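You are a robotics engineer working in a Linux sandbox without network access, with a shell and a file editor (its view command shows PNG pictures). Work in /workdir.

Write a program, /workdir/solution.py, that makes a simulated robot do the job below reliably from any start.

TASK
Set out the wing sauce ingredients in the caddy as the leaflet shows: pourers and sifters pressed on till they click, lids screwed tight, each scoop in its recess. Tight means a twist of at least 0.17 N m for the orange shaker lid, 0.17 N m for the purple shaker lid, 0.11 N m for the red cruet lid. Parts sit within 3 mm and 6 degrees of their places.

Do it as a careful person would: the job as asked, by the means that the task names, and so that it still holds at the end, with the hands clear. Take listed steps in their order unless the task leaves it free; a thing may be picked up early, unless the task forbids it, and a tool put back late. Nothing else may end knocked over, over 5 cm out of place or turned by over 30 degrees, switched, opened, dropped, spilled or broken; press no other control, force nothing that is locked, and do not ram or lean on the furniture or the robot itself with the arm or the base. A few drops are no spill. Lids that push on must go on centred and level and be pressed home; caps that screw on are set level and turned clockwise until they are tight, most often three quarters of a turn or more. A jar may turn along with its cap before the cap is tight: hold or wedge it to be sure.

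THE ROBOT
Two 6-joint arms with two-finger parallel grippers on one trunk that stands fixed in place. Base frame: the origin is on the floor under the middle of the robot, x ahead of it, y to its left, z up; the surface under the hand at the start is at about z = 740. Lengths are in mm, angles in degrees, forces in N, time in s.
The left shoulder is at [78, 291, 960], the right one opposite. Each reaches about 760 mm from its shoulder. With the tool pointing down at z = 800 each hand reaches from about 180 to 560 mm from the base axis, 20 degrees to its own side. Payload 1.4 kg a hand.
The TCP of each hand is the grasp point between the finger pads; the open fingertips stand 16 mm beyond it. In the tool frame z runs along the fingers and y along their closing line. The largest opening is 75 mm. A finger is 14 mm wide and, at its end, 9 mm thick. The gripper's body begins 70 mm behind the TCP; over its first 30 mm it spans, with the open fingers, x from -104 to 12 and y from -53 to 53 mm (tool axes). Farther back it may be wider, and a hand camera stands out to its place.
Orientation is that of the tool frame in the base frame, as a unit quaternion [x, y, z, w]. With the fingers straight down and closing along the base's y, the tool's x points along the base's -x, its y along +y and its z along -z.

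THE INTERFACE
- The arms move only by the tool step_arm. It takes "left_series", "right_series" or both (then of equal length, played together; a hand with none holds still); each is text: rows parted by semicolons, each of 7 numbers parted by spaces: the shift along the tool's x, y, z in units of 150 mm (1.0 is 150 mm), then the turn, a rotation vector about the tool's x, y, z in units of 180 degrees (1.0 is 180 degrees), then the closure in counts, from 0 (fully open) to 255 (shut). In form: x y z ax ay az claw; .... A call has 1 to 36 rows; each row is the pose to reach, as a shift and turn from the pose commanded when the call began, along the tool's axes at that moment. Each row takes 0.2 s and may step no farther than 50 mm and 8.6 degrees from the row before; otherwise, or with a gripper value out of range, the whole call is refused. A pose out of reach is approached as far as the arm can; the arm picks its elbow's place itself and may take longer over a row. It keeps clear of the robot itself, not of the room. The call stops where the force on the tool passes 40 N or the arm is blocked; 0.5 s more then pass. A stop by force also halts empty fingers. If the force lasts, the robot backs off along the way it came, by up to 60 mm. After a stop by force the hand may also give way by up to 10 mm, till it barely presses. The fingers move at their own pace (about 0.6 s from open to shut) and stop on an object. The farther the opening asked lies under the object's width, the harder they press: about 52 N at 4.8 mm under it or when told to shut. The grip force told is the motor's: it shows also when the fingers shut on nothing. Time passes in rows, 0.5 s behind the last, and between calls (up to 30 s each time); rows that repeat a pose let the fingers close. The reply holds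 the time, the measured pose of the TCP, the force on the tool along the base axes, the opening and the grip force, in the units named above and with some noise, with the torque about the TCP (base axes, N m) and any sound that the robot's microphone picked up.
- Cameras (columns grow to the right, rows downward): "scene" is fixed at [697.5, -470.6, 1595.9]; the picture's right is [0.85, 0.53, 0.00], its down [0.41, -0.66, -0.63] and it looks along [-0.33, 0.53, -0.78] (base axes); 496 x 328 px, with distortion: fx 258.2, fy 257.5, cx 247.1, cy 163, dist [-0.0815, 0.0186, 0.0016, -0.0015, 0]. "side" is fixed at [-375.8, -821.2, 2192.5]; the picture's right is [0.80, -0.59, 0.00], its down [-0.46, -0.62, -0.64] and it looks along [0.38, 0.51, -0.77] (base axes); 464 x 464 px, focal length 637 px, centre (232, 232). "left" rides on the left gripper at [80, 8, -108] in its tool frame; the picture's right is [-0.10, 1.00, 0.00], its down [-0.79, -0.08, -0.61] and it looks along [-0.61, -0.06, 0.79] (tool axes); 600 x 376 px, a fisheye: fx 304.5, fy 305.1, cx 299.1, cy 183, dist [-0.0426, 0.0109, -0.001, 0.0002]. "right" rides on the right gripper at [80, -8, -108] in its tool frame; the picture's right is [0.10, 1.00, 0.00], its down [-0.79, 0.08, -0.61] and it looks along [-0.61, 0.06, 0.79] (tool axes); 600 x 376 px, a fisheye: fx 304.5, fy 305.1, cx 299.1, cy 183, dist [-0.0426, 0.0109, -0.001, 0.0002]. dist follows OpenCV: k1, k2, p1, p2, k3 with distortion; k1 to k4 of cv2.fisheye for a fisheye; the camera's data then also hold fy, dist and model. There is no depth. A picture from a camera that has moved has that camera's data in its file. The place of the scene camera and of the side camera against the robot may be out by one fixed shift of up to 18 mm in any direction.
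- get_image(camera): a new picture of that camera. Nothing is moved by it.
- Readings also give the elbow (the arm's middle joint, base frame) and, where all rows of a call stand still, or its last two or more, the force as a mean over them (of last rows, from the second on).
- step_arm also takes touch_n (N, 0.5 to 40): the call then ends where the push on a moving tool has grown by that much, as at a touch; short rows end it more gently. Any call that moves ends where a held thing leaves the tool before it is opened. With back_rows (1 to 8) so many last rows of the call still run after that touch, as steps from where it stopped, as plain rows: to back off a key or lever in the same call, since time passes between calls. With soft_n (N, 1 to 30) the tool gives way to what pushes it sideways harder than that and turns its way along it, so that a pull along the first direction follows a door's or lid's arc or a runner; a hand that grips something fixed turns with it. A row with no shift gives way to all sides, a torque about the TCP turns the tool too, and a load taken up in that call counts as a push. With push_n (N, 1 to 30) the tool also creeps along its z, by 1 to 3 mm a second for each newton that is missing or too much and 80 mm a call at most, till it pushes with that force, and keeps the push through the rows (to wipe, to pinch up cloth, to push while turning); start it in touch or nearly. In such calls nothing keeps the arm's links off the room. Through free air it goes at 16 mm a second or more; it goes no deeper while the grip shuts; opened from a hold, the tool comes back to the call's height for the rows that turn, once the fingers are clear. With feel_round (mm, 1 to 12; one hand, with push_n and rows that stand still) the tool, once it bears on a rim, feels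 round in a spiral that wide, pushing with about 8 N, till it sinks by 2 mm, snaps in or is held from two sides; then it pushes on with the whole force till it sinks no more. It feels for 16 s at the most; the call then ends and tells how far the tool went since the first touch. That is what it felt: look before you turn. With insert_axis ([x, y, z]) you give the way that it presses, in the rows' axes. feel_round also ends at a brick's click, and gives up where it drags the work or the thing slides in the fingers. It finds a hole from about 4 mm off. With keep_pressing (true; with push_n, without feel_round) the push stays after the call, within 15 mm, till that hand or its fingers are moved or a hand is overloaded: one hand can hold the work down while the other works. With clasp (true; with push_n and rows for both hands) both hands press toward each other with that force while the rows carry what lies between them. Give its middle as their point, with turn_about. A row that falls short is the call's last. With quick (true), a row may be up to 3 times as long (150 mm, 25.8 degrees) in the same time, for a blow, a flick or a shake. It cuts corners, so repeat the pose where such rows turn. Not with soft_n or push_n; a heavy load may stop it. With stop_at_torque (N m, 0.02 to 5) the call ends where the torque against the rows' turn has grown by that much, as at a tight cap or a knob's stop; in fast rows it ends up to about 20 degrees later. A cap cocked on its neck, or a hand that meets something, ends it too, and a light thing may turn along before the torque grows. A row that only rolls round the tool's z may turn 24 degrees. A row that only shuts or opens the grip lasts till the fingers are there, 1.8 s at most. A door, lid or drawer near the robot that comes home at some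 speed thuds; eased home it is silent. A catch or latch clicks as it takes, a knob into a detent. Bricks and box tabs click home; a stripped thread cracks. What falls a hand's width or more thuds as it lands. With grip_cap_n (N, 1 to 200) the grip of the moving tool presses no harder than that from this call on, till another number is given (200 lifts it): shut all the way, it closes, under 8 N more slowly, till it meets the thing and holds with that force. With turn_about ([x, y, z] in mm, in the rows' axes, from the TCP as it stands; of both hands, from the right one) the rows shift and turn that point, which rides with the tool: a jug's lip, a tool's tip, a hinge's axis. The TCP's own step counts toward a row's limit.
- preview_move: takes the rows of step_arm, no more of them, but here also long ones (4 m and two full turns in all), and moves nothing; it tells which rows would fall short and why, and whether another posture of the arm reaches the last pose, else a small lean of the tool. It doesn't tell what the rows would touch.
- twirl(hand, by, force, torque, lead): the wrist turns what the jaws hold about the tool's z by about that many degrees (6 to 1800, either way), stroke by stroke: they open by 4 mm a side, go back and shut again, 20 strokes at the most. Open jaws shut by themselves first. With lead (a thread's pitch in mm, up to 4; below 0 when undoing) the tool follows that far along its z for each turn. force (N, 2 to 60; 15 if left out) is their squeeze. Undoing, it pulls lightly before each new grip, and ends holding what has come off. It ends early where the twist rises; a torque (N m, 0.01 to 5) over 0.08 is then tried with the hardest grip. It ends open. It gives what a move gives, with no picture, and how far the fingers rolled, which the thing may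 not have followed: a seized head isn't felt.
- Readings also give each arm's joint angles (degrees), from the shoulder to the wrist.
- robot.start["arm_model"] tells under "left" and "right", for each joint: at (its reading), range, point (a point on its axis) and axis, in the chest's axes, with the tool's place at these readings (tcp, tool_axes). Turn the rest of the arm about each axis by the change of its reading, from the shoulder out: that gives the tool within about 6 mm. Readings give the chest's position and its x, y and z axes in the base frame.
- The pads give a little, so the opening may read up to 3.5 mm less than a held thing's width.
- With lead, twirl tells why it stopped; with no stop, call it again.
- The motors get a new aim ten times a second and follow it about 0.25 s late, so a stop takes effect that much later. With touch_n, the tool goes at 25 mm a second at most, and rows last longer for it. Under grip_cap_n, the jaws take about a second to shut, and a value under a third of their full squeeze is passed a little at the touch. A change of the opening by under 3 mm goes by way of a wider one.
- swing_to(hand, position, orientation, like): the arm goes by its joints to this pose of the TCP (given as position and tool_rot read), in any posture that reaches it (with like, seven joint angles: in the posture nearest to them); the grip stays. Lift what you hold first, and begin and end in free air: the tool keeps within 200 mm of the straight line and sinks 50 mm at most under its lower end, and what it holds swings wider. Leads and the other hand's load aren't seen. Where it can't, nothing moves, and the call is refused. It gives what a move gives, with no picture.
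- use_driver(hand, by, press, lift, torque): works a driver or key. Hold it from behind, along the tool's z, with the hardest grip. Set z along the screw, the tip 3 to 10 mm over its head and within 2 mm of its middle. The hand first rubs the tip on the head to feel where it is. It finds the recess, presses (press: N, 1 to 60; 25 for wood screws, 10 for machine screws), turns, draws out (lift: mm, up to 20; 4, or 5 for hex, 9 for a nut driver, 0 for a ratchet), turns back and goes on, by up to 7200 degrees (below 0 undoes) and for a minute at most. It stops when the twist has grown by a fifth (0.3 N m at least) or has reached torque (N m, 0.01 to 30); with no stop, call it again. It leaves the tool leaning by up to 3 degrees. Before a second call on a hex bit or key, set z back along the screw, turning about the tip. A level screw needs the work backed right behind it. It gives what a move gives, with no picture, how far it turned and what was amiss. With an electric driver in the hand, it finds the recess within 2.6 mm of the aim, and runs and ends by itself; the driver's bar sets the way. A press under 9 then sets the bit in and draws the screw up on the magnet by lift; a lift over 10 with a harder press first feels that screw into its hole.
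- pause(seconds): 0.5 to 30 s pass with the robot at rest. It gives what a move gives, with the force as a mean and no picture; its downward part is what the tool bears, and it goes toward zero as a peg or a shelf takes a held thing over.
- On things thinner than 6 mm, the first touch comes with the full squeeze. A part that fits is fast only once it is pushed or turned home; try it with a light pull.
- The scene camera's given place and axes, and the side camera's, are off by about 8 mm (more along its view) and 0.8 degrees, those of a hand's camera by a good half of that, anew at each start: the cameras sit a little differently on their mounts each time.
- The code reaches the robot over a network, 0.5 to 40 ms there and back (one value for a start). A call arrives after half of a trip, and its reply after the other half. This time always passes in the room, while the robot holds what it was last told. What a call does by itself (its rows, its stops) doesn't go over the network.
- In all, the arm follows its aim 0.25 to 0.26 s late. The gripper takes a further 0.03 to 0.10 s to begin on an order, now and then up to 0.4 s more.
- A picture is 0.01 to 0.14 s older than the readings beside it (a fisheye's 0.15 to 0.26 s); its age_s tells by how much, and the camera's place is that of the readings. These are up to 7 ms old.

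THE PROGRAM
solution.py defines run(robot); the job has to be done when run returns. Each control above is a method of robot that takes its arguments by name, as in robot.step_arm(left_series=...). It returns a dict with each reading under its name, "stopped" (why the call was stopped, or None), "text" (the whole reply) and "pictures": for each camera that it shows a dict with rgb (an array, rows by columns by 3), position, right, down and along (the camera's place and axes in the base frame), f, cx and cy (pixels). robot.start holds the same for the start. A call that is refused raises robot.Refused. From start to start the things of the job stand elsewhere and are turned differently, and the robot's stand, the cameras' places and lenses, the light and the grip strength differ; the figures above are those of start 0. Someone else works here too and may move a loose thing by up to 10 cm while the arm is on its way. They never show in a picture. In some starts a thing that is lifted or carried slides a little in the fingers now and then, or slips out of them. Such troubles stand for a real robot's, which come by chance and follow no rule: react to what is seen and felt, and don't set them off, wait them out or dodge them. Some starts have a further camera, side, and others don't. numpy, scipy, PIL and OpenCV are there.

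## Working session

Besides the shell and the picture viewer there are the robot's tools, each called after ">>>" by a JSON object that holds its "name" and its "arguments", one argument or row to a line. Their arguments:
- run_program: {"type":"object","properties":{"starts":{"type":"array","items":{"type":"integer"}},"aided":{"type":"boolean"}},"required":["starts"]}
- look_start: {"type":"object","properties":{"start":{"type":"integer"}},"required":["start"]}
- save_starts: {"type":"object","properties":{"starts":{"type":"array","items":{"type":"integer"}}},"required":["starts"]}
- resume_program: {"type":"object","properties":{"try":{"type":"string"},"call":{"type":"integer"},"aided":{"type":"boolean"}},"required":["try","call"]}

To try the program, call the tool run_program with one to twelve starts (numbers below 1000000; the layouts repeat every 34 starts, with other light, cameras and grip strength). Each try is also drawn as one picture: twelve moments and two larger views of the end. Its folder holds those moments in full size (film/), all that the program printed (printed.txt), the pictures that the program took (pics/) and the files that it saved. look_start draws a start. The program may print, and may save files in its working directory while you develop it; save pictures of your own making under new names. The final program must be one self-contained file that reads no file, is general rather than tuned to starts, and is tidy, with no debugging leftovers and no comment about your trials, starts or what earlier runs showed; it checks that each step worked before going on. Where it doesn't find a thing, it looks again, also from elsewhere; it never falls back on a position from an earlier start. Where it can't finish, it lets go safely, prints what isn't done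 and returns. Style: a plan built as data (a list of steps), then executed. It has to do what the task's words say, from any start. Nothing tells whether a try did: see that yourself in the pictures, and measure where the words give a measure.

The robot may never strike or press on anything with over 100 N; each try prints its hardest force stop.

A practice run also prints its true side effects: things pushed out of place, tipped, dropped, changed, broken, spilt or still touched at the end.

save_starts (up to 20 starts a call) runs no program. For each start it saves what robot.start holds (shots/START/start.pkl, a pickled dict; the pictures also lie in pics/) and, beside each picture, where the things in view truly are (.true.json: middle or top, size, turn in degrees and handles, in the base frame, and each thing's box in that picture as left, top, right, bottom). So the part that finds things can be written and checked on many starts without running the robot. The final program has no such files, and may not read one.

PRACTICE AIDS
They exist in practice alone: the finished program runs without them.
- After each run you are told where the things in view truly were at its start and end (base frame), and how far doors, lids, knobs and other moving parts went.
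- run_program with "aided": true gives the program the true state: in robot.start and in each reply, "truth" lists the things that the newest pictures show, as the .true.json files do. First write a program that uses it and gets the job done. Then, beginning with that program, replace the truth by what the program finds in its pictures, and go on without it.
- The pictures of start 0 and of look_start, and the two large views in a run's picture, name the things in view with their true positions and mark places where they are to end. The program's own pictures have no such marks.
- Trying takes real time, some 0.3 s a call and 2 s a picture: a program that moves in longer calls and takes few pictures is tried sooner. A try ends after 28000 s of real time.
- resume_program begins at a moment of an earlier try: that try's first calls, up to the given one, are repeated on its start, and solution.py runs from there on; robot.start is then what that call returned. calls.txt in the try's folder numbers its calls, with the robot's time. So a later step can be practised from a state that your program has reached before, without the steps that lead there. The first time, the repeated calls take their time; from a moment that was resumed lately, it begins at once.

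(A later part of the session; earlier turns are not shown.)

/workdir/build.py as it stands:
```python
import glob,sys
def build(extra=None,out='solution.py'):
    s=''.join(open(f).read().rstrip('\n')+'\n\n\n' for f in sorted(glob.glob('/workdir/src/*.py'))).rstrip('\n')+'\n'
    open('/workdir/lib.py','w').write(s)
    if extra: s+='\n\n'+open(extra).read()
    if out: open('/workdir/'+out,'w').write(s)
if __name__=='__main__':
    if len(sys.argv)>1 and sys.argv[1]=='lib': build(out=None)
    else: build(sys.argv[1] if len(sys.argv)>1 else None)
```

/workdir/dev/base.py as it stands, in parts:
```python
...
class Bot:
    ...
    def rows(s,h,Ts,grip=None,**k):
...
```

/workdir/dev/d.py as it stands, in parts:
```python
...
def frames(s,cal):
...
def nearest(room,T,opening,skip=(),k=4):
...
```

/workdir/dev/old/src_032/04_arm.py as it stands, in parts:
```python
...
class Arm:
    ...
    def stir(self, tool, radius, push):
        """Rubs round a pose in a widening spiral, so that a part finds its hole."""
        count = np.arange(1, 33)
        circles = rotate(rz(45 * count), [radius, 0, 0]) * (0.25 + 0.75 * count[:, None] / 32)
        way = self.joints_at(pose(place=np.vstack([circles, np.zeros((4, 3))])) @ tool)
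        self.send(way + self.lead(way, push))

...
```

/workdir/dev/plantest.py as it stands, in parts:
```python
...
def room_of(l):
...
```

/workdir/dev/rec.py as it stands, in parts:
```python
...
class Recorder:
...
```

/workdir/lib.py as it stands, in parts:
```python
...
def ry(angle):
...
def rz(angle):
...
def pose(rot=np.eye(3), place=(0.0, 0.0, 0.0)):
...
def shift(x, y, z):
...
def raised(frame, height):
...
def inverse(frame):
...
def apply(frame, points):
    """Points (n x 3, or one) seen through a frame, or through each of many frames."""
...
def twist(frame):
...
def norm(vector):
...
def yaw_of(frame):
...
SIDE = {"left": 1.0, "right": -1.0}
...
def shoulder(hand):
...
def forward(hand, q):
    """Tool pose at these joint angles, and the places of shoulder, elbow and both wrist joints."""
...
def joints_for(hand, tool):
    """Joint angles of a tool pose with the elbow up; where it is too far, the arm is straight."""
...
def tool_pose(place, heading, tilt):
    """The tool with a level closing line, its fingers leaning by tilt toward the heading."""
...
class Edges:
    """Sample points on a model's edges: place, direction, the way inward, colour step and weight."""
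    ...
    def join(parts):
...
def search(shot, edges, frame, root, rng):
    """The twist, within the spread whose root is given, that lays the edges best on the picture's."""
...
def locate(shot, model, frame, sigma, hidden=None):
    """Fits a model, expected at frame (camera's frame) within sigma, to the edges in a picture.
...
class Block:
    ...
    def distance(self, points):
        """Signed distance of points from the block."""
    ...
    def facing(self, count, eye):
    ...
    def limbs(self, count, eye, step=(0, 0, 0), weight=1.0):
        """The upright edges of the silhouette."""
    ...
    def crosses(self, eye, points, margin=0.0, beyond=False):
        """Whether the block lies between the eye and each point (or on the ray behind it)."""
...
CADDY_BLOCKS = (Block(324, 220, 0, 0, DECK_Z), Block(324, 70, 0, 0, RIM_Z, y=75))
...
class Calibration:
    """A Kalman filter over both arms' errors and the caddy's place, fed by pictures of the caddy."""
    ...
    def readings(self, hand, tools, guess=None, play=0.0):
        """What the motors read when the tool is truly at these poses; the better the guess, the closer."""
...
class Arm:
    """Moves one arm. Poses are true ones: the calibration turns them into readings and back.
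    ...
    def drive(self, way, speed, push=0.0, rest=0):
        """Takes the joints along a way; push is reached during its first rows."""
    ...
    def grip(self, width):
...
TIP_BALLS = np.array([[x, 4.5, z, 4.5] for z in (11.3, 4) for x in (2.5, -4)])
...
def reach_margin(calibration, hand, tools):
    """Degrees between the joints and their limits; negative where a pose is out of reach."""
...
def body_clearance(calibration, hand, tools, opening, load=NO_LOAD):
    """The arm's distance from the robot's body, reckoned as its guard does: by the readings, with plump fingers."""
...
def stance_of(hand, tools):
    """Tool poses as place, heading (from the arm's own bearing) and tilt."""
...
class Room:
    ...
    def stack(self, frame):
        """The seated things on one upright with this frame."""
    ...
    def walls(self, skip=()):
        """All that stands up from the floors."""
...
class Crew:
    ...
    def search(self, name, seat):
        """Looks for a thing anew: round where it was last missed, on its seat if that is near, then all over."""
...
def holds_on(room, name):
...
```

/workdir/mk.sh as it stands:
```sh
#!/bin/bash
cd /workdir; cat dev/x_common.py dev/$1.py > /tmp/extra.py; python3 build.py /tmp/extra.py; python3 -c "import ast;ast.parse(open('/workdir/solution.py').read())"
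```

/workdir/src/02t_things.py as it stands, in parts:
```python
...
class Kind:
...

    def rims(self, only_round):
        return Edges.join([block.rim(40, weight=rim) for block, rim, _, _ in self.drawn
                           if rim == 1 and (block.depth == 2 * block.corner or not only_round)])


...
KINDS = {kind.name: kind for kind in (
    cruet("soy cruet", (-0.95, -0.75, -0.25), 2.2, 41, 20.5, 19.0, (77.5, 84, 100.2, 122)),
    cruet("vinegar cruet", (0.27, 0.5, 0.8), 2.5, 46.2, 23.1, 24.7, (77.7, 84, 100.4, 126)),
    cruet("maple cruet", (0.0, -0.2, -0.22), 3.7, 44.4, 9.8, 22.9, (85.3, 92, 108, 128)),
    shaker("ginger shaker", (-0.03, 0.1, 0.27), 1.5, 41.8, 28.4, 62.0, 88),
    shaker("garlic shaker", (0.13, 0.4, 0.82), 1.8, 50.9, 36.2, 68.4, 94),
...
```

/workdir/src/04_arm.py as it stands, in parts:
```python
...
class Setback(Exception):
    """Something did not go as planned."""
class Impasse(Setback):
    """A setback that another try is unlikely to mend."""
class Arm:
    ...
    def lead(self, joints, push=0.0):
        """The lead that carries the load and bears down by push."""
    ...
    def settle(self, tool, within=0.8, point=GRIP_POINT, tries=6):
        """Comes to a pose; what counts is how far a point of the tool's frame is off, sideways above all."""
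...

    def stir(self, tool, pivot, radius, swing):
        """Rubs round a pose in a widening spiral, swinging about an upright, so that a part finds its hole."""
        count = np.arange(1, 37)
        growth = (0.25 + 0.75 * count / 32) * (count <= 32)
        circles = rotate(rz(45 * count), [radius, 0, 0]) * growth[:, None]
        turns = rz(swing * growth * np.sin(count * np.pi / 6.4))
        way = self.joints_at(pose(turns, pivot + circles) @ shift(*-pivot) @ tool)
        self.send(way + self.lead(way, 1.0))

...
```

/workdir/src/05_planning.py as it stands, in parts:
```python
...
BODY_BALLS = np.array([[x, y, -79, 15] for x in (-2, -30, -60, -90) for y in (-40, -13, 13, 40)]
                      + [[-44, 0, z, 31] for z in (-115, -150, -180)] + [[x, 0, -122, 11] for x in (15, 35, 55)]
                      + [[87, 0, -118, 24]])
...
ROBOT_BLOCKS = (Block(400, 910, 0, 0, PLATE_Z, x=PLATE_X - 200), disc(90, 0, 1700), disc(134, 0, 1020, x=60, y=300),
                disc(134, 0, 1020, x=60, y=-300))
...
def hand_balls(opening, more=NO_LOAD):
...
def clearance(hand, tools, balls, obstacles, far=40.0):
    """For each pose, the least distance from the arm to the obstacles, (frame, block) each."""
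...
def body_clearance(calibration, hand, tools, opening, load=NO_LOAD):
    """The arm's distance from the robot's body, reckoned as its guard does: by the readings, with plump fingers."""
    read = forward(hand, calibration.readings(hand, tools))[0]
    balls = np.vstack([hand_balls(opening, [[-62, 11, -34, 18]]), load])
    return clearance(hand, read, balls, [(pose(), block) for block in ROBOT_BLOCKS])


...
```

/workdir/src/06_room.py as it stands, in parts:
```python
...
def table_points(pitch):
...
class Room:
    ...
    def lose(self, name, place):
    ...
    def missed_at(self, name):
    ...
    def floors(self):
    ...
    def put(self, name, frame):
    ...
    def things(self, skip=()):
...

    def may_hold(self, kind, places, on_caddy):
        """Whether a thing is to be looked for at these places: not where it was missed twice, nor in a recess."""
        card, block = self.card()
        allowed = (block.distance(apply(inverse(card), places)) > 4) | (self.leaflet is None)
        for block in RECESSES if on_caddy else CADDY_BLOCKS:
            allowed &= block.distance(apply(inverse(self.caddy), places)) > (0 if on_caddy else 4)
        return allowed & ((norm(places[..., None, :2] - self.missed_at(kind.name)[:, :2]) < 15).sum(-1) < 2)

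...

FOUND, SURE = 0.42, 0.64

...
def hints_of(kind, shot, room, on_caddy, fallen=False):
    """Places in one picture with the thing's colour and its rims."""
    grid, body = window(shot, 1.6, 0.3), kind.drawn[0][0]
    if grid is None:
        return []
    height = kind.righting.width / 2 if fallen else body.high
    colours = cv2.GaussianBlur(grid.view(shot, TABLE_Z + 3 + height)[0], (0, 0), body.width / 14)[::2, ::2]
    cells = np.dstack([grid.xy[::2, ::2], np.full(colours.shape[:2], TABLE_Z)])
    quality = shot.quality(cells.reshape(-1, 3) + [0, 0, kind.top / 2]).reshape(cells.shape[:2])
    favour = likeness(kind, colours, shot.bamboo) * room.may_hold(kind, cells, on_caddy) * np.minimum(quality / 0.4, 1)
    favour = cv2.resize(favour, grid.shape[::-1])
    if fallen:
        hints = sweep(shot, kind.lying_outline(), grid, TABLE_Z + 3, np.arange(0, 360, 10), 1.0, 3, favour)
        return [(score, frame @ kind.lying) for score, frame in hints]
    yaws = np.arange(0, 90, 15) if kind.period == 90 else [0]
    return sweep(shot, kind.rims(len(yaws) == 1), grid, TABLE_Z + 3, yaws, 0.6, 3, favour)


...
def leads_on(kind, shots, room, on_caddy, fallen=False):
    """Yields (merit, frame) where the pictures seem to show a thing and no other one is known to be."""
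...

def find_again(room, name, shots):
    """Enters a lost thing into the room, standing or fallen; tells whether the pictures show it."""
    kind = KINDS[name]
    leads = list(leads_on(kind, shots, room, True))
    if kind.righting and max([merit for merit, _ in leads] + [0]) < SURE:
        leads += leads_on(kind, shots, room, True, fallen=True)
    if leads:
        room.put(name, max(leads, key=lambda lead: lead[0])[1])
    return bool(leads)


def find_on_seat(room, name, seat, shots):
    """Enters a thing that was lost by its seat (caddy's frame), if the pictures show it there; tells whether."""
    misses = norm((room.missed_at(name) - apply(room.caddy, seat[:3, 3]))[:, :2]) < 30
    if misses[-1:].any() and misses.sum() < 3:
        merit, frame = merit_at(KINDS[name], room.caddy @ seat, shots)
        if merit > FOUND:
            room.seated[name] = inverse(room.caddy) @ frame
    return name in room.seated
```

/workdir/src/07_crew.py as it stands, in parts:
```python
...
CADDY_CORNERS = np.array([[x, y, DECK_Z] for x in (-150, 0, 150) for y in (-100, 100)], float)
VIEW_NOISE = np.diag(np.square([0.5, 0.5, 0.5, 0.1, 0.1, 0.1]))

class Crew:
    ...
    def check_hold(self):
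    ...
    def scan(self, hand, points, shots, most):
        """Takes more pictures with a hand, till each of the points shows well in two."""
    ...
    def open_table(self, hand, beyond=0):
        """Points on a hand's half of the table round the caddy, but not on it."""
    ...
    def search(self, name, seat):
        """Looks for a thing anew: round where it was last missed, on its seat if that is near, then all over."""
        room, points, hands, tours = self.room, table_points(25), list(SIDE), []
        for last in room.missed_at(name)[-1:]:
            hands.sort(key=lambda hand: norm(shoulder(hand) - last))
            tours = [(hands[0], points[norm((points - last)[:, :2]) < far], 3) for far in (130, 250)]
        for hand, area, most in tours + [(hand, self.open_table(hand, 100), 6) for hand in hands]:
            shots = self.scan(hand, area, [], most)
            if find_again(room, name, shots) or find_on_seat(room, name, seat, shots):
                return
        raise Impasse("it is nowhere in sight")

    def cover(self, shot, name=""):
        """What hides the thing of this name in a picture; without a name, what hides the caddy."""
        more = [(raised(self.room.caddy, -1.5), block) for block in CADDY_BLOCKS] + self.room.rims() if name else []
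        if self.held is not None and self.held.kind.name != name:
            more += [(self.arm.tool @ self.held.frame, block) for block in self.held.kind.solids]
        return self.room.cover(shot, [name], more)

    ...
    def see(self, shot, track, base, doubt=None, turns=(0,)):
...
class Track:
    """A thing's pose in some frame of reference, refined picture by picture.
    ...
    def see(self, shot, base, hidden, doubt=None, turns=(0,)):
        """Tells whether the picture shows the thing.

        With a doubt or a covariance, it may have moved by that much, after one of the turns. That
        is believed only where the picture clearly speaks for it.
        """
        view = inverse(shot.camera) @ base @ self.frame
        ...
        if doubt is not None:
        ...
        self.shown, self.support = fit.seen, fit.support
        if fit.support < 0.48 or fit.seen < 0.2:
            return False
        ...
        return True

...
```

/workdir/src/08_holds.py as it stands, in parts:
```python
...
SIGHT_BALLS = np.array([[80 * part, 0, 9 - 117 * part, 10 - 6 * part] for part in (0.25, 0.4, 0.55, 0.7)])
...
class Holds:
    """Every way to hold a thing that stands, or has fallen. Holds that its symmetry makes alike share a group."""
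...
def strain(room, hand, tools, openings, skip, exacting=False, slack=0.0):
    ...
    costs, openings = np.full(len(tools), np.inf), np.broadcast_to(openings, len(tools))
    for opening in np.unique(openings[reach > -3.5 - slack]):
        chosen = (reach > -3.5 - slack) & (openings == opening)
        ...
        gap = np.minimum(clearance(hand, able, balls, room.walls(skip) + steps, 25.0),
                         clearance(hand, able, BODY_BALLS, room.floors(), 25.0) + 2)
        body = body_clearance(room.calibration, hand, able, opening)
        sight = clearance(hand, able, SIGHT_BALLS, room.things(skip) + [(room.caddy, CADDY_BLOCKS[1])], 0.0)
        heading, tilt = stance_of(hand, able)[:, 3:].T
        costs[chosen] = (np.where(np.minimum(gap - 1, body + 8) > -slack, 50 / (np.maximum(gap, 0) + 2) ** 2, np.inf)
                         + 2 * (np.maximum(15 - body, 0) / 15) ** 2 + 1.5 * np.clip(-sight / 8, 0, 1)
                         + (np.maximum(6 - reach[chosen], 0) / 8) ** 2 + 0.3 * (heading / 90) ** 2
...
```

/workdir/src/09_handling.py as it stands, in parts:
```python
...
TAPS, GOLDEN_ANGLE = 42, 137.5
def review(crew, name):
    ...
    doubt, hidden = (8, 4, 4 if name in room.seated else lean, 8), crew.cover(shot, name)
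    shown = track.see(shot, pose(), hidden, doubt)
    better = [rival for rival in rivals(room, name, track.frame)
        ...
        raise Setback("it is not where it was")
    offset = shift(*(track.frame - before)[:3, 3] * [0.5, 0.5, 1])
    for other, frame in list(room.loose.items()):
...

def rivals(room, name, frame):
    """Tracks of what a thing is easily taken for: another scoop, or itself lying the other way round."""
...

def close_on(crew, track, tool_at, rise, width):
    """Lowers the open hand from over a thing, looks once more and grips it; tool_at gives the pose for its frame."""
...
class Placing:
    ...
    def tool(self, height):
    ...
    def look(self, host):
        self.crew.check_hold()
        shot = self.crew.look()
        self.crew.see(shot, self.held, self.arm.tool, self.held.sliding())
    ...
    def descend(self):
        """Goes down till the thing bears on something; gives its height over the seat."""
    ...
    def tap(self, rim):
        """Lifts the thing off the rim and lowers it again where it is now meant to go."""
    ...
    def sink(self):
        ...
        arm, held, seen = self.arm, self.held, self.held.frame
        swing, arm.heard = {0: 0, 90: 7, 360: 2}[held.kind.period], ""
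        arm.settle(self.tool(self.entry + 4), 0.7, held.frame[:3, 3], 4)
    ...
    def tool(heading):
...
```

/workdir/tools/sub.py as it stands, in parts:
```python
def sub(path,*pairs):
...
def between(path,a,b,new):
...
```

```bash
cd /workdir && PYTHONPATH=$PYTHONPATH:/workdir/tools python3 - <<'E'
from sub import *
sub('src/05_planning.py','''                      + [[-44, 0, z, 31]''','''                      + [[x, y, -75, 5] for x in (7, -99) for y in (-48, 48)]
                      + [[-44, 0, z, 31]''',
'''    """The arm's distance from the robot's body, reckoned as its guard does: by the readings, with plump fingers."""
    read = forward(hand, calibration.readings(hand, tools))[0]
    balls = np.vstack([hand_balls(opening, [[-62, 11, -34, 18]]), load])
    return clearance(hand, read, balls, [(pose(), block) for block in ROBOT_BLOCKS])''',
'''    """The arm's distance from the robot's body, reckoned as its guard does: by the readings."""
    read = forward(hand, calibration.readings(hand, tools))[0]
    return clearance(hand, read, np.vstack([hand_balls(opening), load]), [(pose(), block) for block in ROBOT_BLOCKS])''')
sub('src/08_holds.py','''clearance(hand, able, BODY_BALLS, room.floors(), 25.0) + 2)''','''clearance(hand, able, balls[balls[:, 2] < 3.5], room.floors(), 25.0) + 2)''',
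'''        sight = clearance(hand, able, SIGHT_BALLS, room.things(skip) + [(room.caddy, CADDY_BLOCKS[1])], 0.0)
''','''        sight = clearance(hand, able, SIGHT_BALLS, screens, 0.0)
''',
'''    for opening in np.unique(''','''    screens = room.things(skip) + [(room.caddy, CADDY_BLOCKS[1]), (pose(), ROBOT_BLOCKS[0])]
    for opening in np.unique(''',
'np.minimum(gap - 1, body + 8) > -slack','np.minimum(gap, body - 1) > 1 - slack',
'2 * (np.maximum(15 - body, 0) / 15) ** 2','3 * (np.maximum(15 - body, 0) / 15) ** 2')
sub('src/07_crew.py','if fit.support < 0.48 or fit.seen < 0.2:','if fit.support < max(0.48, 0.62 - 0.6 * fit.seen) or fit.seen < GLIMPSE:',
'VIEW_NOISE = np','GLIMPSE = 0.12\nVIEW_NOISE = np')
between('src/07_crew.py','        room, points, hands, tours = self.room','    def cover(self, shot, name','''        room, points, hands, tours, leads = self.room, table_points(25), list(SIDE), [], []
        for last in room.missed_at(name)[-1:]:
            hands.sort(key=lambda hand: norm(shoulder(hand) - last))
            tours = [(hands[0], points[norm((points - last)[:, :2]) < far], 3) for far in (130, 250)]
        for hand, area, most in tours + [(hand, self.open_table(hand, 100), 6) for hand in hands]:
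            shots = self.scan(hand, area, [], most)
            leads = sorted(leads + fresh_leads(room, name, shots), key=lambda lead: -lead[0])
            if leads and leads[0][0] > LIKELY:
                break
            if find_on_seat(room, name, seat, shots):
                return
        if not leads:
            raise Impasse("it is nowhere in sight")
        room.put(name, leads[0][1])

''')
between('src/06_room.py','def find_again(','def find_on_seat','''def fresh_leads(room, name, shots):
    """Leads on a lost thing, standing or fallen; each earlier miss at a place counts against it."""
    kind = KINDS[name]
    leads = list(leads_on(kind, shots, room, True))
    if kind.righting and max([merit for merit, _ in leads] + [0]) < SURE:
        leads += leads_on(kind, shots, room, True, fallen=True)
    return [(merit - 0.08 * (norm((room.missed_at(name) - frame[:3, 3])[:, :2]) < 15).sum(), frame)
            for merit, frame in leads]


''')
sub('src/06_room.py','FOUND, SURE = 0.42, 0.64','FOUND, LIKELY, SURE = 0.42, 0.54, 0.64',
'''    def may_hold(self, kind, places, on_caddy):
        """Whether a thing is to be looked for at these places: not where it was missed twice, nor in a recess."""''','''    def may_hold(self, places, on_caddy):
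        """Whether a loose thing is to be looked for at these places: not behind the leaflet, nor in a recess."""''',
'''        return allowed & ((norm(places[..., None, :2] - self.missed_at(kind.name)[:, :2]) < 15).sum(-1) < 2)''','''        return allowed''',
'room.may_hold(kind, cells, on_caddy)','room.may_hold(cells, on_caddy)')
sub('src/02t_things.py','''    def rims(self, only_round):''','''    def bowl_outline(self, eye):
        """A scoop's bowl against what lies round it."""
        bowl, darker = self.solids[0], (-1, -1, 0)
        edges = Edges.join([bowl.rim(60, darker)[bowl.facing(60, eye) <= 0], bowl.foot(60, eye, darker),
                            bowl.limbs(4, eye, darker)])
        return edges[~np.any([block.crosses(eye, edges.places) | (block.distance(edges.places) < 2.5)
                              for block in self.solids[1:]], 0)]

    def rims(self, only_round):''')
between('src/09_handling.py','    shown = track.see(shot, pose(), hidden, doubt)','    offset = shift(','''    if not track.see(shot, pose(), hidden, doubt) and track.shown > GLIMPSE:
        room.lose(name, before[:3, 3])
        raise Setback("it is not where it was")
    if track.fallen:
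        body = track.kind.drawn[0][0]
        turned = Track(name, track.frame @ pose(ry(180), (0, 0, body.low + body.high)), (3.5, 2.5, 2.5, 3))
        if turned.see(shot, pose(), hidden, doubt) and turned.support > track.support + 0.05:
            room.put(name, turned.frame)
            raise Setback("it lies the other way round")
    elif track.kind.family == "scoop" and (other := scoop_at(room, name, track.frame, shot, hidden)) != name:
        room.lose(name, before[:3, 3])
        room.put(other, track.frame)
        raise Setback("another scoop lies there")
''')
between('src/09_handling.py','def rivals(','def close_on','''def scoop_at(room, name, frame, shot, hidden):
    """The scoop at this frame: the one named, unless the bowl of another loose one fits clearly better."""
    fits = {other: locate(shot, KINDS[other].bowl_outline, inverse(shot.camera) @ frame,
                          np.array([2.5, 2.5, 1.5, 0.01, 0.01, 0.01]), hidden)
            for other in [name, *room.loose] if KINDS[other].family == "scoop"}
    if min(fit.seen for fit in fits.values()) < 0.5:
        return name
    return max(fits, key=lambda other: fits[other].support + 0.2 * (other == name))


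''')
between('src/09_handling.py','        swing, arm.heard = {0','            self.crew.check_hold()\n            if self.height < rim - 1.5','''        swing, arm.heard = 7 * (held.kind.period == 90), ""
        arm.settle(self.tool(self.entry + 4), 0.7, held.frame[:3, 3], 4)
        rim = np.clip(self.descend(), self.entry - 2, self.entry + 2)
        for count in range(TAPS):
            if self.height < min(0.6 * self.entry, 6) or "snap" in arm.heard:
                return
            foot = apply(arm.tool, held.frame[:3, 3])
            if self.height < rim - 3 and count % 10 < 4:
                arm.stir(self.tool(self.height - 4), foot, 2.5, swing / 2, 2.5)
            elif count % 10 == 0:
                arm.stir(self.tool(self.height - 2), foot, 4.5, swing, 1.0)
            else:
                aside = rz(GOLDEN_ANGLE * count) @ [0.9 * np.sqrt(count), 0, 0]
                held.frame = seen @ inverse(pose(rz(swing * np.sin(1.7 * count) ** 5), aside))
                self.tap(rim)
''')
sub('src/04_arm.py','def stir(self, tool, pivot, radius, swing):','def stir(self, tool, pivot, radius, swing, push):','self.lead(way, 1.0))','self.lead(way, push))')
E
./py <<'E'
for k in KINDS.values(): print(k.name,len(Holds(k,False).tools),len(Holds(k,True).tools) if k.righting else '',end='; ')
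E
ls dev/rooms | wc -l; (cd dev; time (python3 plantest.py $(seq 0 2 33) > /tmp/p0.txt 2>&1 & python3 plantest.py $(seq 1 2 33) > /tmp/p1.txt 2>&1; wait)); cat /tmp/p0.txt /tmp/p1.txt | cut -c1-330
```

```text
soy cruet 540 360; vinegar cruet 540 360; maple cruet 540 40; ginger shaker 540 40; garlic shaker 540 40; blue pourer 828 360; beige pourer 828 360; yellow sifter 540 ; white sifter 540 ; red cruet lid 828 ; orange shaker lid 828 ; purple shaker lid 828 ; half teaspoon scoop 285 ; teaspoon scoop 287 ; half tablespoon scoop 294 ; tablespoon scoop 296 ; 34
Still running in the background as job /tmp/bash_jobs.1000/501f11c6a285 (pid 4409).
```

```bash
cd /workdir; cat /tmp/p0.txt /tmp/p1.txt | cut -c1-300
```

```text
layout 0 n=16 caddy [371.44 162.21 -90.98]
  ginger:l0.1 garlic:l0.6 soy:l0.1 vinega:l0.2 maple:l0.2 blue:l1.5 beige:l0.9 yellow:r1.3 white:l0.6 orange:l0.9[l2.4 t10 s60] purple:r0.5[l1.8 t20 s80] red:r0.5[l1.0 t20 s120] hTB:l2.4 hts:r0.6 ts:r3.2 TB:r7.8>l0.4  (38s)
layout 2 n=16 caddy [372.35  29.83 -87.62]
  ginger:l0.2 soy:l0.1 garlic:l0.2 vinega:l0.1 maple:l0.5 blue:r1.0 beige:r1.2 yellow:r0.6 white:r0.3 purple:l1.4[r1.6 t20 s80] red:r0.3[r1.0 t20 s120] orange:r0.5[r2.7 t26 s40] hTB:r0.4 TB:r4.2>l0.4 hts:r3.2>l0.3 ts:r0.3  (42s)
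layout 4 n=16 caddy [441.08 212.27 -89.46]
  ginger:l0.1 garlic:l0.3 soy:l0.1 vinega:l0.2 maple:l2.2 blue:l1.1 beige:l1.7 yellow:r3.9>l0.5 white:l1.1 orange:r3.3>l0.5[l2.7 t10 s60] purple:l0.6[l2.3 t26 s100] red:r1.0[l1.1 t26 s120] hTB:r3.6>l0.4 hts:l1.0 TB:r0.3 ts:l0.3  (54s)
layout 6 n=15 caddy [395.  75. -89.]
  ginger:l0.2 soy:l0.1 garlic:l0.3 vinega:l0.2 maple:l0.3 blue:l0.8 beige:r3.1 yellow:r0.7 white:r0.4 orange:r0.7[l2.4 t10 s60] purple:r0.4[r1.9 t20 s60] red:[r1.0 t20 s120] hTB:r0.5 hts:r4.0 ts:r0.3 TB:r5.7>r0.4  (30s)
layout 8 n=16 caddy [471.58  71.84 181.28]
  ginger:l0.3 soy:l0.8 vinega:l0.5 garlic:l0.2 maple:l0.5 blue:r1.6 beige:r0.9 white:r0.8 yellow:r0.6 purple:r0.7[l1.2 t10 s100] red:r0.5[l0.9 t10 s120] orange:r1.5[l2.1 t26 s60] hTB:l1.4 hts:l0.5 ts:r3.2>l0.4 TB:r4.9>l2.2  (50s)
layout 10 n=15 caddy [350. 210. -90.]
  ginger:l0.6 garlic:l0.2 soy:l0.4 vinega:l0.2 maple:l0.2 blue:l1.2 beige:l0.3 yellow:l0.5 white:r0.8 orange:l1.4[l2.6 t10 s60] purple:r0.8[l1.9 t20 s60] red:[l0.9 t10 s120] hTB:l0.8 TB:r1.1 hts:r4.1>l1.1 ts:l1.0  (72s)
layout 12 n=15 caddy [413.  46.  -9.]
  garlic:l0.1 soy:l0.1 vinega:l0.1 ginger:l0.2 maple:l0.3 blue:r0.4 beige:r0.4 yellow:r0.7 white:r1.1 orange:r0.7[l2.3 t10 s60] purple:r1.0[l1.6 t20 s80] red:[l1.4 t26 s80] hTB:r0.3 hts:r3.2>l0.4 ts:r4.5>r0.3 TB:r3.7>r0.6  (76s)
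layout 14 n=15 caddy [400.  60. -90.]
  ginger:l0.2 soy:l0.2 garlic:l1.0 vinega:l0.2 maple:l0.3 blue:r2.2 beige:l0.4 yellow:r1.2 white:r0.3 orange:r6.8>l0.4[l2.5 t10 s80] purple:r0.4[r1.8 t20 s60] red:[r1.0 t20 s120] hTB:r0.5 hts:r0.6 TB:r0.3 ts:r0.3  (88s)
layout 16 n=15 caddy [ 388.  144. -179.]
  ginger:l0.2 vinega:l0.1 soy:l0.3 garlic:l0.2 maple:l0.1 blue:l1.2 beige:r0.7 white:r0.3 yellow:r0.6 purple:r0.4[l1.2 t10 s100] red:[r0.9 t10 s120] orange:r0.5[l2.2 t26 s60] hTB:l5.3 ts:l0.5 hts:l4.2 TB:r5.6>l2.2  (73s)
layout 18 n=15 caddy [400. 160. -90.]
  ginger:l0.2 garlic:l0.2 soy:l0.3 vinega:l0.2 maple:l0.5 blue:r3.0>l0.2 beige:l0.4 yellow:l0.5 white:r0.9 purple:l1.5[l1.9 t20 s60] red:[l1.1 t20 s100] orange:r1.5[l3.3 t20 s60] hTB:r3.1>l0.3 hts:r7.9>l0.4 ts:r4.0>l0.3 TB:l0.6  (126s)
layout 20 n=16 caddy [437.81 162.5  -79.93]
  ginger:l0.5 garlic:l0.9 soy:l0.1 vinega:l0.2 maple:l0.4 blue:r3.6>l0.2 beige:l2.3 yellow:l2.3 white:r1.8 orange:r2.5[l2.5 t10 s60] purple:l1.8[l2.3 t26 s100] red:r1.0[l1.4 t32 s100] hTB:l0.4 hts:r0.5 ts:r0.4 TB:r0.3  (66s)
layout 22 n=15 caddy [450.  60. -90.]
  ginger:l0.2 soy:l0.3 garlic:l0.4 vinega:l0.3 maple:l0.7 blue:r6.8>l0.3 beige:r1.7 yellow:r1.2 white:r0.8 orange:r1.1[l3.8 t20 s30] purple:r0.8[l2.6 t32 s80] red:[r1.2 t26 s100] hTB:r0.5 hts:r5.3 ts:l0.5 TB:r3.6>r0.5  (106s)
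layout 24 n=15 caddy [387. 214.  92.]
  garlic:l0.2 ginger:l0.4 vinega:l1.0 soy:l0.2 maple:l1.2 blue:l2.1 beige:l1.9 white:r1.3 yellow:l0.7 purple:r1.3[l1.6 t10 s80] red:[l0.9 t10 s120] orange:l0.5[l2.3 t26 s60] hTB:r6.7>l0.7 hts:r5.8>l0.3 ts:l1.0 TB:l1.3  (80s)
layout 26 n=16 caddy [491.48  72.43 -89.53]
  ginger:l0.3 garlic:l0.5 soy:l1.3 vinega:l0.3 maple:l1.3 blue:r5.3>l0.3 beige:r3.3>l0.5 yellow:l3.5 white:r1.9 orange:r2.2[r4.3 t52 s60] purple:r1.8[l2.9 t37 s60] red:r1.1[r1.8 t37 s80] hTB:r1.0 hts:r0.7 ts:r0.3 TB:r3.6>r0.4  (78s)
layout 28 n=15 caddy [350.  60. -90.]
  ginger:l0.2 garlic:l0.2 soy:l0.1 vinega:l0.1 maple:l0.2 blue:r3.9>l0.2 beige:r0.8 yellow:r0.5 white:r0.3 purple:r0.5[r1.4 t10 s80] red:[r0.9 t10 s120] orange:r0.8[r2.3 t26 s60] hTB:r1.8 hts:r0.8 ts:linf TB:r1.4  (71s)
layout 30 n=15 caddy [350. 110. -90.]
  ginger:l0.7 garlic:l0.2 soy:l0.1 vinega:l0.2 maple:l0.2 blue:l2.1 beige:r1.4 yellow:l0.9 white:r0.6 orange:r0.6[l2.4 t10 s80] purple:r0.4[r1.7 t20 s60] red:[r1.0 t20 s120] hTB:l2.3 hts:r1.6 ts:r1.1 TB:r3.5>l0.8  (61s)
layout 1 n=16 caddy [500.44  20.91 -88.74]
  ginger:l0.5 garlic:l0.8 vinega:l0.3 maple:l1.2 soy:l1.3 beige:r7.0>l0.7 blue:r3.3>l0.6 yellow:r1.8 white:r2.0 purple:r1.0[l3.3 t45 s60] red:r1.4[r1.6 t37 s100] orange:r1.8[r5.6 t45 s30] hTB:r0.5 hts:r3.4>l0.3 ts:r0.2 TB:r0.2  (67s)
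layout 3 n=16 caddy [521.2   49.94  86.36]
  hTB:l4.6>r0.9 hts:r6.9>l1.1 ts:r3.9>l1.1 TB:r11.1>l5.9>l0.4 ginger:l0.2 soy:l1.1 vinega:l0.4 garlic:l0.3 maple:l0.2 blue:r0.3 beige:r0.9 yellow:r0.8 white:r0.9 purple:r1.6[l1.4 t10 s80] red:r1.6[l0.9 t10 s120] orange:r4.6[l2.3 t26 s60]  (62s)
layout 5 n=15 caddy [328. 116. -91.]
  ginger:l0.2 soy:l0.5 garlic:l0.2 vinega:l0.2 maple:l0.1 blue:r1.7 beige:r1.0 yellow:r0.8 white:l0.4 orange:r1.6[l2.4 t10 s80] purple:r0.5[r1.4 t20 s80] red:[r0.9 t10 s120] hts:r1.3 ts:r1.0 TB:r1.0 hTB:l2.2  (30s)
layout 7 n=16 caddy [395.22 115.25 -88.82]
  ginger:l0.1 garlic:l0.2 soy:l0.1 vinega:l0.3 maple:l0.2 blue:r3.2>l0.2 beige:r1.7 yellow:r1.5 white:l0.4 orange:l1.0[l2.4 t10 s60] purple:r3.1[l1.8 t20 s60] red:r0.7[l1.2 t26 s100] hTB:l0.5 hts:r3.7 ts:r5.7>r0.3 TB:r0.3  (64s)
layout 9 n=16 caddy [436.47 217.64   5.53]
  garlic:l0.1 soy:l1.4 vinega:l0.6 ginger:l0.2 maple:l0.2 blue:l3.6 beige:l0.5 yellow:l0.8 white:l0.4 orange:r3.3>l0.3[l2.2 t10 s60] purple:l0.5[l1.6 t20 s80] red:l3.4[l1.1 t26 s120] hTB:r0.8 hts:r3.8 ts:r3.5>l0.6 TB:l4.1>l1.2  (97s)
layout 11 n=15 caddy [332. 170. -91.]
  ginger:l0.2 soy:l0.1 garlic:l0.2 vinega:l0.2 maple:l0.6 blue:r5.1>l0.3 beige:linf yellow:l0.8 white:r0.4 purple:r0.4[l1.8 t20 s80] red:[l0.9 t10 s120] orange:r0.8[l3.2 t10 s40] hts:r1.4 TB:r1.9 hTB:l2.2 ts:r1.1  (72s)
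layout 13 n=15 caddy [400. 110. -90.]
  ginger:l0.5 garlic:l0.2 soy:l0.1 vinega:l0.2 maple:l0.2 blue:r3.2>l0.2 beige:l0.8 yellow:r0.9 white:r1.7 orange:r0.9[l2.4 t10 s60] purple:r0.5[l2.1 t20 s60] red:[r1.1 t26 s120] hTB:l0.5 hts:r3.4>l0.3 TB:r0.3 ts:r0.3  (84s)
layout 15 n=15 caddy [400.  60. -90.]
  ginger:l0.2 soy:l0.2 garlic:l0.2 vinega:l0.2 maple:l0.3 blue:r1.9 beige:l1.1 yellow:r0.7 white:r0.6 orange:r0.6[l2.5 t10 s80] purple:r0.4[r1.8 t20 s60] red:[r1.0 t20 s120] hTB:r4.6 hts:r0.7 ts:l4.3 TB:r0.3  (61s)
layout 17 n=15 caddy [ 337.   64. -100.]
  ginger:l0.2 soy:l0.1 garlic:l0.2 vinega:l0.2 maple:l0.3 blue:r1.4 beige:r0.5 white:r0.5 yellow:r0.5 purple:r1.1[r1.2 t10 s100] red:[r0.9 t10 s120] orange:r0.4[r2.2 t26 s60] hTB:r0.8 hts:r1.6 ts:r6.6>r1.1 TB:r1.0  (81s)
layout 19 n=16 caddy [494.52 114.14 -91.29]
  forward white sifter 15.0 4.5 -> 8.0 left [459.72 154.76 758.  ]
  ginger:l0.3 garlic:l0.4 soy:l0.2 vinega:l0.4 maple:l0.6 beige:r4.4>l0.5 blue:r3.3>l0.4 yellow:r2.9 white:l0.8 orange:r2.2[r4.5 t57 s60] purple:r3.6[l2.7 t37 s60] red:r0.9[r1.9 t41 s80] hTB:l0.9 hts:r0.6 ts:r0.5 TB:r0.3  (124s)
layout 21 n=15 caddy [400. 110. -90.]
  ginger:l0.2 garlic:l0.2 soy:l0.1 vinega:l0.2 maple:l0.2 blue:r3.1>l0.2 beige:l1.4 yellow:r0.9 white:l0.7 orange:r0.8[l2.4 t10 s60] purple:l0.9[l2.1 t20 s60] red:[r1.1 t26 s120] hTB:l0.5 hts:r0.4 TB:r0.3 ts:r0.3  (78s)
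layout 23 n=15 caddy [344.  29. -91.]
  ginger:l0.2 soy:l0.1 garlic:l0.2 vinega:l0.1 maple:l0.3 blue:r0.8 beige:linf yellow:r0.5 white:r1.0 purple:r0.2[r1.3 t10 s100] red:[r0.9 t10 s120] orange:r0.4[r2.2 t26 s60] hTB:r1.0 hts:r2.5 ts:r1.2 TB:r0.9  (59s)
layout 25 n=15 caddy [400.  60. -90.]
  ginger:l0.2 soy:l0.3 garlic:l0.2 vinega:l0.2 maple:l0.3 blue:l1.3 beige:r2.5 yellow:r3.9>l0.4 white:r0.5 orange:r0.8[l2.5 t10 s80] purple:r0.4[r1.8 t20 s60] red:[r1.0 t20 s120] hTB:r0.5 hts:r0.4 ts:r0.3 TB:r3.6>r0.5  (71s)
layout 27 n=15 caddy [455. 159. -89.]
  forward yellow sifter 3.2 0.4 -> 3.6 left [409.26 105.43 758.  ]
  ginger:l0.2 garlic:l0.3 soy:l0.1 vinega:l0.4 maple:l0.3 beige:r3.2>l0.3 blue:l2.0 yellow:l0.5 white:l0.5 orange:r2.2[l3.2 t10 s60] purple:r1.9[l2.3 t26 s100] red:[l1.4 t32 s100] hTB:l0.4 hts:r0.9 ts:r0.3 TB:r1.8  (78s)
layout 29 n=16 caddy [455.12 150.79 -91.34]
  forward beige pourer 3.4 0.4 -> 3.4 left [407.23  99.14 758.  ]
  forward white sifter 15.0 0.8 -> 4.0 left [410.84 233.1  758.  ]
  forward orange shaker lid 3.7 0.2 -> 3.3 left [388.92  20.77 758.  ]
  ginger:l0.2 garlic:l0.2 soy:l1.6 vinega:l0.3 maple:l0.4 blue:l2.6 beige:l0.4 yellow:l1.4 white:l0.5 orange:l0.5[l3.7 t20 s30] purple:r1.6[l2.5 t26 s80] red:r0.7[l1.6 t32 s80] hTB:l0.4 hts:r1.6 ts:r0.3 TB:r6.0>r0.3  (127s)
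```

```bash
cd /workdir; tail -2 /tmp/p0.txt | cut -c1-300; tail -4 /tmp/p1.txt | cut -c1-300; cat >> dev/d.py <<'E'
def why(room,name,F=None,top=6):
    F=room.frames()[name] if F is None else F; H=holds_on(room,name); skip=[name]+room.stack(F); out=[]
    for hand in SIDE:
        T=F@H.tools; reach=reach_margin(room.calibration,hand,np.array([T,raised(T,50)])).min(0)
        for i in np.where(reach>-8)[0]:
            op=H.openings[i]; balls=hand_balls(op,TIP_BALLS-[0,5.5,0,0])
            g=float(clearance(hand,T[i],balls,room.walls(skip),25.)); fl=float(clearance(hand,T[i],balls[balls[:,2]<3.5],room.floors(),25.)); b=float(body_clearance(room.calibration,hand,T[i],op))
            out.append((min(g-1,fl+1,b-2,reach[i]+3.5),hand,stance_of(hand,T[i]).round(0),H.points[i],reach[i],g,fl,b,T[i],op))
    for o in sorted(out,key=lambda o:-o[0])[:top]: print('%.1f'%o[0],o[1],o[2],o[3],'reach %.1f gap %.1f floor %.1f body %.1f'%o[4:8],[(float(a),b,c) for a,b,c in nearest(room,o[8],o[9],skip,3) if 'floor' not in b][:1])
E
./py <<'E'
from plantest import room_of
for l,n in ((11,'beige pourer'),(23,'beige pourer'),(28,'teaspoon scoop')):
    room=room_of(l); print(l,n,room.loose[n][:3,3],yaw_of(room.loose[n]),'trays',[(t[:2,3].round(),round(yaw_of(t))) for t in room.trays],'leaf',room.leaflet[:2,3]); why(room,n)
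E
```

```text
layout 30 n=15 caddy [350. 110. -90.]
  ginger:l0.7 garlic:l0.2 soy:l0.1 vinega:l0.2 maple:l0.2 blue:l2.1 beige:r1.4 yellow:l0.9 white:r0.6 orange:r0.6[l2.4 t10 s80] purple:r0.4[r1.7 t20 s60] red:[r1.0 t20 s120] hTB:l2.3 hts:r1.6 ts:r1.1 TB:r3.5>l0.8  (61s)
  forward orange shaker lid 3.7 0.2 -> 3.3 left [388.92  20.77 758.  ]
  ginger:l0.2 garlic:l0.2 soy:l1.6 vinega:l0.3 maple:l0.4 blue:l2.6 beige:l0.4 yellow:l1.4 white:l0.5 orange:l0.5[l3.7 t20 s30] purple:r1.6[l2.5 t26 s80] red:r0.7[l1.6 t32 s80] hTB:l0.4 hts:r1.6 ts:r0.3 TB:r6.0>r0.3  (127s)
layout 31 n=15 caddy [400. 160. -90.]
  garlic:l0.1 soy:l0.2 vinega:l0.4 maple:l0.2 ginger:l0.3 blue:l0.5 beige:l0.3 yellow:r1.5 white:l1.6 orange:r1.4[l2.4 t10 s60] purple:r0.8[l1.9 t20 s60] red:[l1.1 t20 s100] hTB:l0.4 hts:r0.7 TB:r0.3 ts:r0.4  (48s)
11 beige pourer [173. -63. 740.] -177.0 trays [(array([ 342., -145.]), 0), (array([342., 485.]), 0)] leaf [567. 170.]
-3.7 left [175. -63. 759.  75. -10.] [0.  0.  2.5] reach 29.7 gap -0.5 floor 4.5 body -1.7 [(-0.5, 'rim', [-4.0, -26.0, 4.0, 4.0])]
-3.7 right [175. -63. 759. -61. -10.] [0.  0.  2.5] reach 33.8 gap -0.5 floor 4.5 body -1.7 [(-0.5, 'rim', [-4.0, -26.0, 4.0, 4.0])]
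-4.0 left [176. -63. 760.  75. -20.] [0.  0.  2.5] reach 23.8 gap -2.2 floor -0.2 body -2.0 [(-2.2, 'rim', [-14.0, 31.0, 3.0, 2.0])]
-4.0 right [176. -63. 760. -61. -20.] [0.  0.  2.5] reach 31.6 gap -2.2 floor -0.2 body -2.0 [(-2.2, 'rim', [-14.0, 31.0, 3.0, 2.0])]
-5.5 right [175. -63. 759. -71. -10.] [0.  0.  2.5] reach 30.6 gap -1.9 floor 4.5 body -3.5 [(-1.9, 'rim', [-4.0, 26.0, 11.0, 4.0])]
-5.5 left [175. -63. 759.  65. -10.] [0.  0.  2.5] reach 26.3 gap -1.9 floor 4.5 body -3.5 [(-1.9, 'rim', [-4.0, 26.0, 11.0, 4.0])]
23 beige pourer [ 183. -124.  740.] -36.0 trays [(array([ 354., -286.]), 0), (array([354., 344.]), 0)] leaf [579.  29.]
1.2 left [ 186. -123.  760.   87.  -20.] [0.  0.  2.5] reach 21.5 gap 13.7 floor 0.3 body 3.2 [(13.7, 'rim', [-14.0, -31.0, 3.0, 2.0])]
1.2 right [ 186. -123.  760.  -41.  -20.] [0.  0.  2.5] reach 30.6 gap 13.7 floor 0.3 body 3.2 [(13.7, 'rim', [-14.0, -31.0, 3.0, 2.0])]
0.8 left [ 186. -124.  760.   67.  -20.] [0.  0.  2.5] reach 5.6 gap 5.6 floor -0.2 body 6.7 [(5.6, 'rim', [-32.0, -31.0, 3.0, 2.0])]
0.8 left [ 186. -124.  760.   77.  -20.] [0.  0.  2.5] reach 13.8 gap 9.7 floor -0.2 body 7.6 [(9.7, 'rim', [-50.0, -36.0, -20.0, 4.0])]
0.8 right [ 186. -124.  760.  -60.  -20.] [0.  0.  2.5] reach 29.3 gap 5.6 floor -0.2 body 6.7 [(5.6, 'rim', [-32.0, -31.0, 3.0, 2.0])]
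0.8 right [ 186. -124.  760.  -50.  -20.] [0.  0.  2.5] reach 32.7 gap 9.7 floor -0.2 body 7.6 [(9.7, 'rim', [-50.0, -36.0, -20.0, 4.0])]
28 teaspoon scoop [184.28  38.6  740.  ] 17.000000000000007 trays [(array([ 360., -255.]), 0), (array([360., 375.]), 0)] leaf [585.  60.]
-5.3 right [209. -41. 762.  47.  52.] [  0. -76.   7.] reach 6.2 gap 21.4 floor -1.5 body -3.3 []
-5.9 left [207. -37. 764.  -7. -20.] [  0. -76.   7.] reach 0.5 gap 19.0 floor 1.2 body -3.9 [(19.0, 'rim', [-76.0, -32.0, -37.0, 6.0])]
-7.4 right [208. -40. 763.  47.  48.] [  0. -76.   7.] reach 7.7 gap 25.0 floor 9.2 body -5.4 []
-9.0 right [208. -40. 763.  47.  45.] [  0. -76.   7.] reach 9.0 gap 25.0 floor 10.2 body -7.0 []
-10.2 left [207. -36. 764.  -7. -10.] [  0. -76.   7.] reach 16.5 gap 25.0 floor 1.1 body -8.2 [(33.4, 'rim', [-76.0, -32.0, -37.0, 6.0])]
-11.1 right [208. -40. 764.  47.  41.] [  0. -76.   7.] reach 11.0 gap 25.0 floor 11.0 body -9.1 []
```

```bash
cd /workdir; sed -n '/^def run/,$p' runs/010_start0/solution.py | head -50; head -c 1500 runs/010_start0/printed.txt; python3 - <<'E'
import cv2,numpy as np
a=cv2.imread('/workdir/shots/11/pics/000_scene.png'); b=cv2.imread('/workdir/shots/28/pics/000_scene.png')
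cv2.imwrite('/workdir/view/a.png',cv2.resize(np.hstack([a[20:260,20:300],b[20:260,20:300]]),None,fx=2.4,fy=2.4,interpolation=cv2.INTER_CUBIC))
E
```

```text
def run(robot):
    robot=Recorder(robot); cal=Calibration(); arms={h:Arm(robot,h,cal) for h in SIDE}
    try:
        a=arms['right']; joint(arms['left'],tool_pose([150,620,1000],75,0)); joint(a,tool_pose([330,-250,950],0,0))
        import re
        for hd,tilt in((0,0),(0,30),(90,0)):
          print('heading',hd,'tilt',tilt)
          for z in range(750,1001,25):
            o=''
            for y in range(-500,101,50):
                rows=np.array([tool_pose([x,y,z],hd,tilt) for x in range(330,40,-10)])
                n=twist(inverse(a.command)@rows)/[150,150,150,180,180,180]
                r=robot.preview_move(right_series='; '.join(' '.join('%.5f'%v for v in q)+' 0' for q in n))
                t=r.get('right hand would fall short',''); m=re.search(r"row (\d+): ([^;]*)",t)
                o+=' %4s'%('-' if not m else str(340-10*int(m.group(1)))+('b' if 'body' in m.group(2) else 'o'))
                if z==800 and y in(-300,0,-500) and hd==0 and tilt==0: robot.extra.append(r['text'])
            print(z,o)
        print(*robot.extra,sep='\n')
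    finally: robot.save()
heading 0 tilt 0
750     - 170b 250b 250b 250b 250b 250b 250b 250b 250b 250b 250b 250b
775     - 160b 170b 180b 200b 190b 170b 170b 170b 170b 170b 170b 170b
800     - 160b 160b 160b 210b 200b 160b 160b 160b 160b 160b 160b 160b
825     - 160b 160b 180b 220b 210b 170b 160b 160b 160b 160b 160b 160b
850     - 160b 160b 190b 220b 210b 170b 170b 160b 160b 160b 160b 160b
875     - 160b 160b 180b 220b 200b 160b 160b 150b 160b 160b 160b 130b
900     -    - 120b 150b 200b 180b 120b  70b    -    -  80b  60b 330o
925     -    - 120b 130b 180b 130b 120b    -    -    -  80b  60b 330o
950     -    - 110b 130b 150b 130b 110b    -    -    -  80b 330o 330o
975     -    - 100b 130b 120b 130b 100b    -    -    -  80b 330o 330o
1000     -    - 100o 130o 140o 130o 100o    -    -    - 330o 330o 330o
heading 0 tilt 30
750     - 220b 310b 310b 310b 310b 310b 310b 310b 310b 310b 310b 310b
775     - 220b 310b 310b 310b 310b 310b 310b 310b 310b 310b 310b 310b
800     - 200b 310b 310b 310b 310b 310b 310b 310b 310b 310b 310b 310b
825     - 180b 210b 240b 250b 240b 230b 180b 180b 180b 180b 180b 180b
850     - 170b 170b 220b 250b 240b 170b 170b 170b 170b 170b 170b 170b
875     - 150b 150b 240b 270b 260b 150b 150b 150b 150b 150b 150b 150b
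900     -    - 150b 240b 270b 260b 150b  60b  60b  60b 130b 110b    -
925     -    - 140b 220b 260b 250b 140b    -  60b  60b 130b 110b    -
950     -    - 120b 130b 250b 220b 120b    -  60b  60b 130b 100b    -
975     -  50o 100o 120o 210b 120o 100o  50o  60b  60b 130b 110b
```

View /workdir/view/a.png

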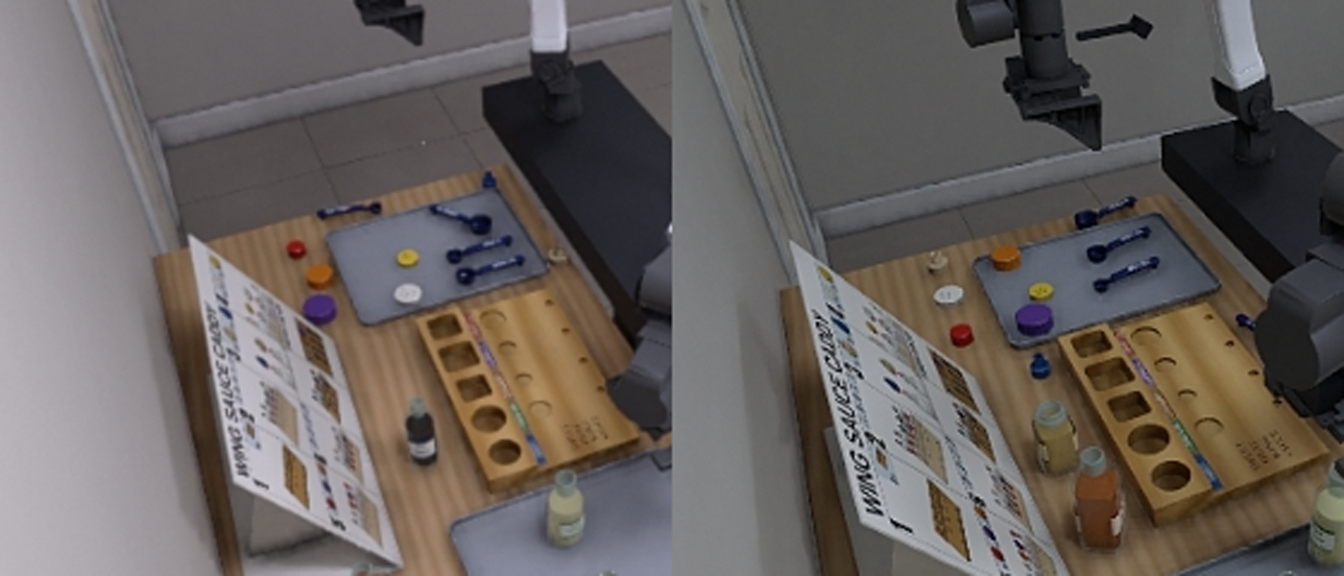

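```bash
cd /workdir; cat > dev/xg.py <<'E'
import re
def run(robot):
    robot=Recorder(robot); cal=Calibration(); arms={h:Arm(robot,h,cal) for h in SIDE}; D=[]
    def joint(a,T): a.drive(joints_for(a.hand,T)[None],200,rest=2)
    def first(a,rows,claw):
        n=twist(inverse(forward(a.hand,a.command)[0])@rows)/[150,150,150,180,180,180]
        try: r=robot.preview_move(right_series='; '.join(' '.join('%.5f'%v for v in q)+f' {claw}' for q in n))
        except robot.Refused as e: return None,str(e)
        m=re.search(r"row (\d+): ([^;]*)",r.get('right hand would fall short',''))
        return (None,'') if not m else (int(m.group(1))-1,m.group(2))
    try:
        a=arms['right']; joint(arms['left'],tool_pose([150,620,1000],75,0)); joint(a,tool_pose([330,-150,950],30,0)); a.grip(42)
        jobs=[((340,-63,z),(140,-63,z),hd,t) for z in (759,825) for hd in (-30,0,30,60,90,120,140,160) for t in (-30,-20,-10,0,20,37,48,57)]
        jobs+=[((x,-63,930),(x,-63,740),hd,t) for x in (175,190,215) for hd in (0,30,60,120,150) for t in (-20,-10,0,20,45)]
        jobs+=[((260,-63,z),(120,-63,z),0,-35) for z in range(745,885,10)]
        jobs+=[((360,y,z),(140,y,z),hd,t) for y in (-220,-300,-380) for z in (759,825) for hd in (0,60,-60) for t in (-20,0,20)]
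        jobs+=[((x,-560,z),(x,-400,z),hd,t) for x in (165,190) for z in (759,825) for hd in (-90,-45,-130) for t in (0,20)]
        for p,q,hd,t in jobs:
            P=np.linspace(p,q,36); rows=tool_pose(P,np.full(36,hd),np.full(36,t))
            if reach_margin(cal,'right',rows[[0,20]]).min()<-6: continue
            i,why=first(a,rows,a.closure)
            if i is None or i==0 or 'body' not in why: D.append((None,p,q,hd,t,i,why)); continue
            fine=tool_pose(np.linspace(P[i-1],P[i],9),np.full(9,hd),np.full(9,t)); j,why=first(a,np.concatenate([rows[:1],fine]),a.closure)
            if j: D.append((fine[j-1],p,q,hd,t,i,why))
        print(len(D),a.opening)
    finally: pickle.dump(D,open('guard.pkl','wb'))
E
./mk.sh xg
```

```text
(no output)
```

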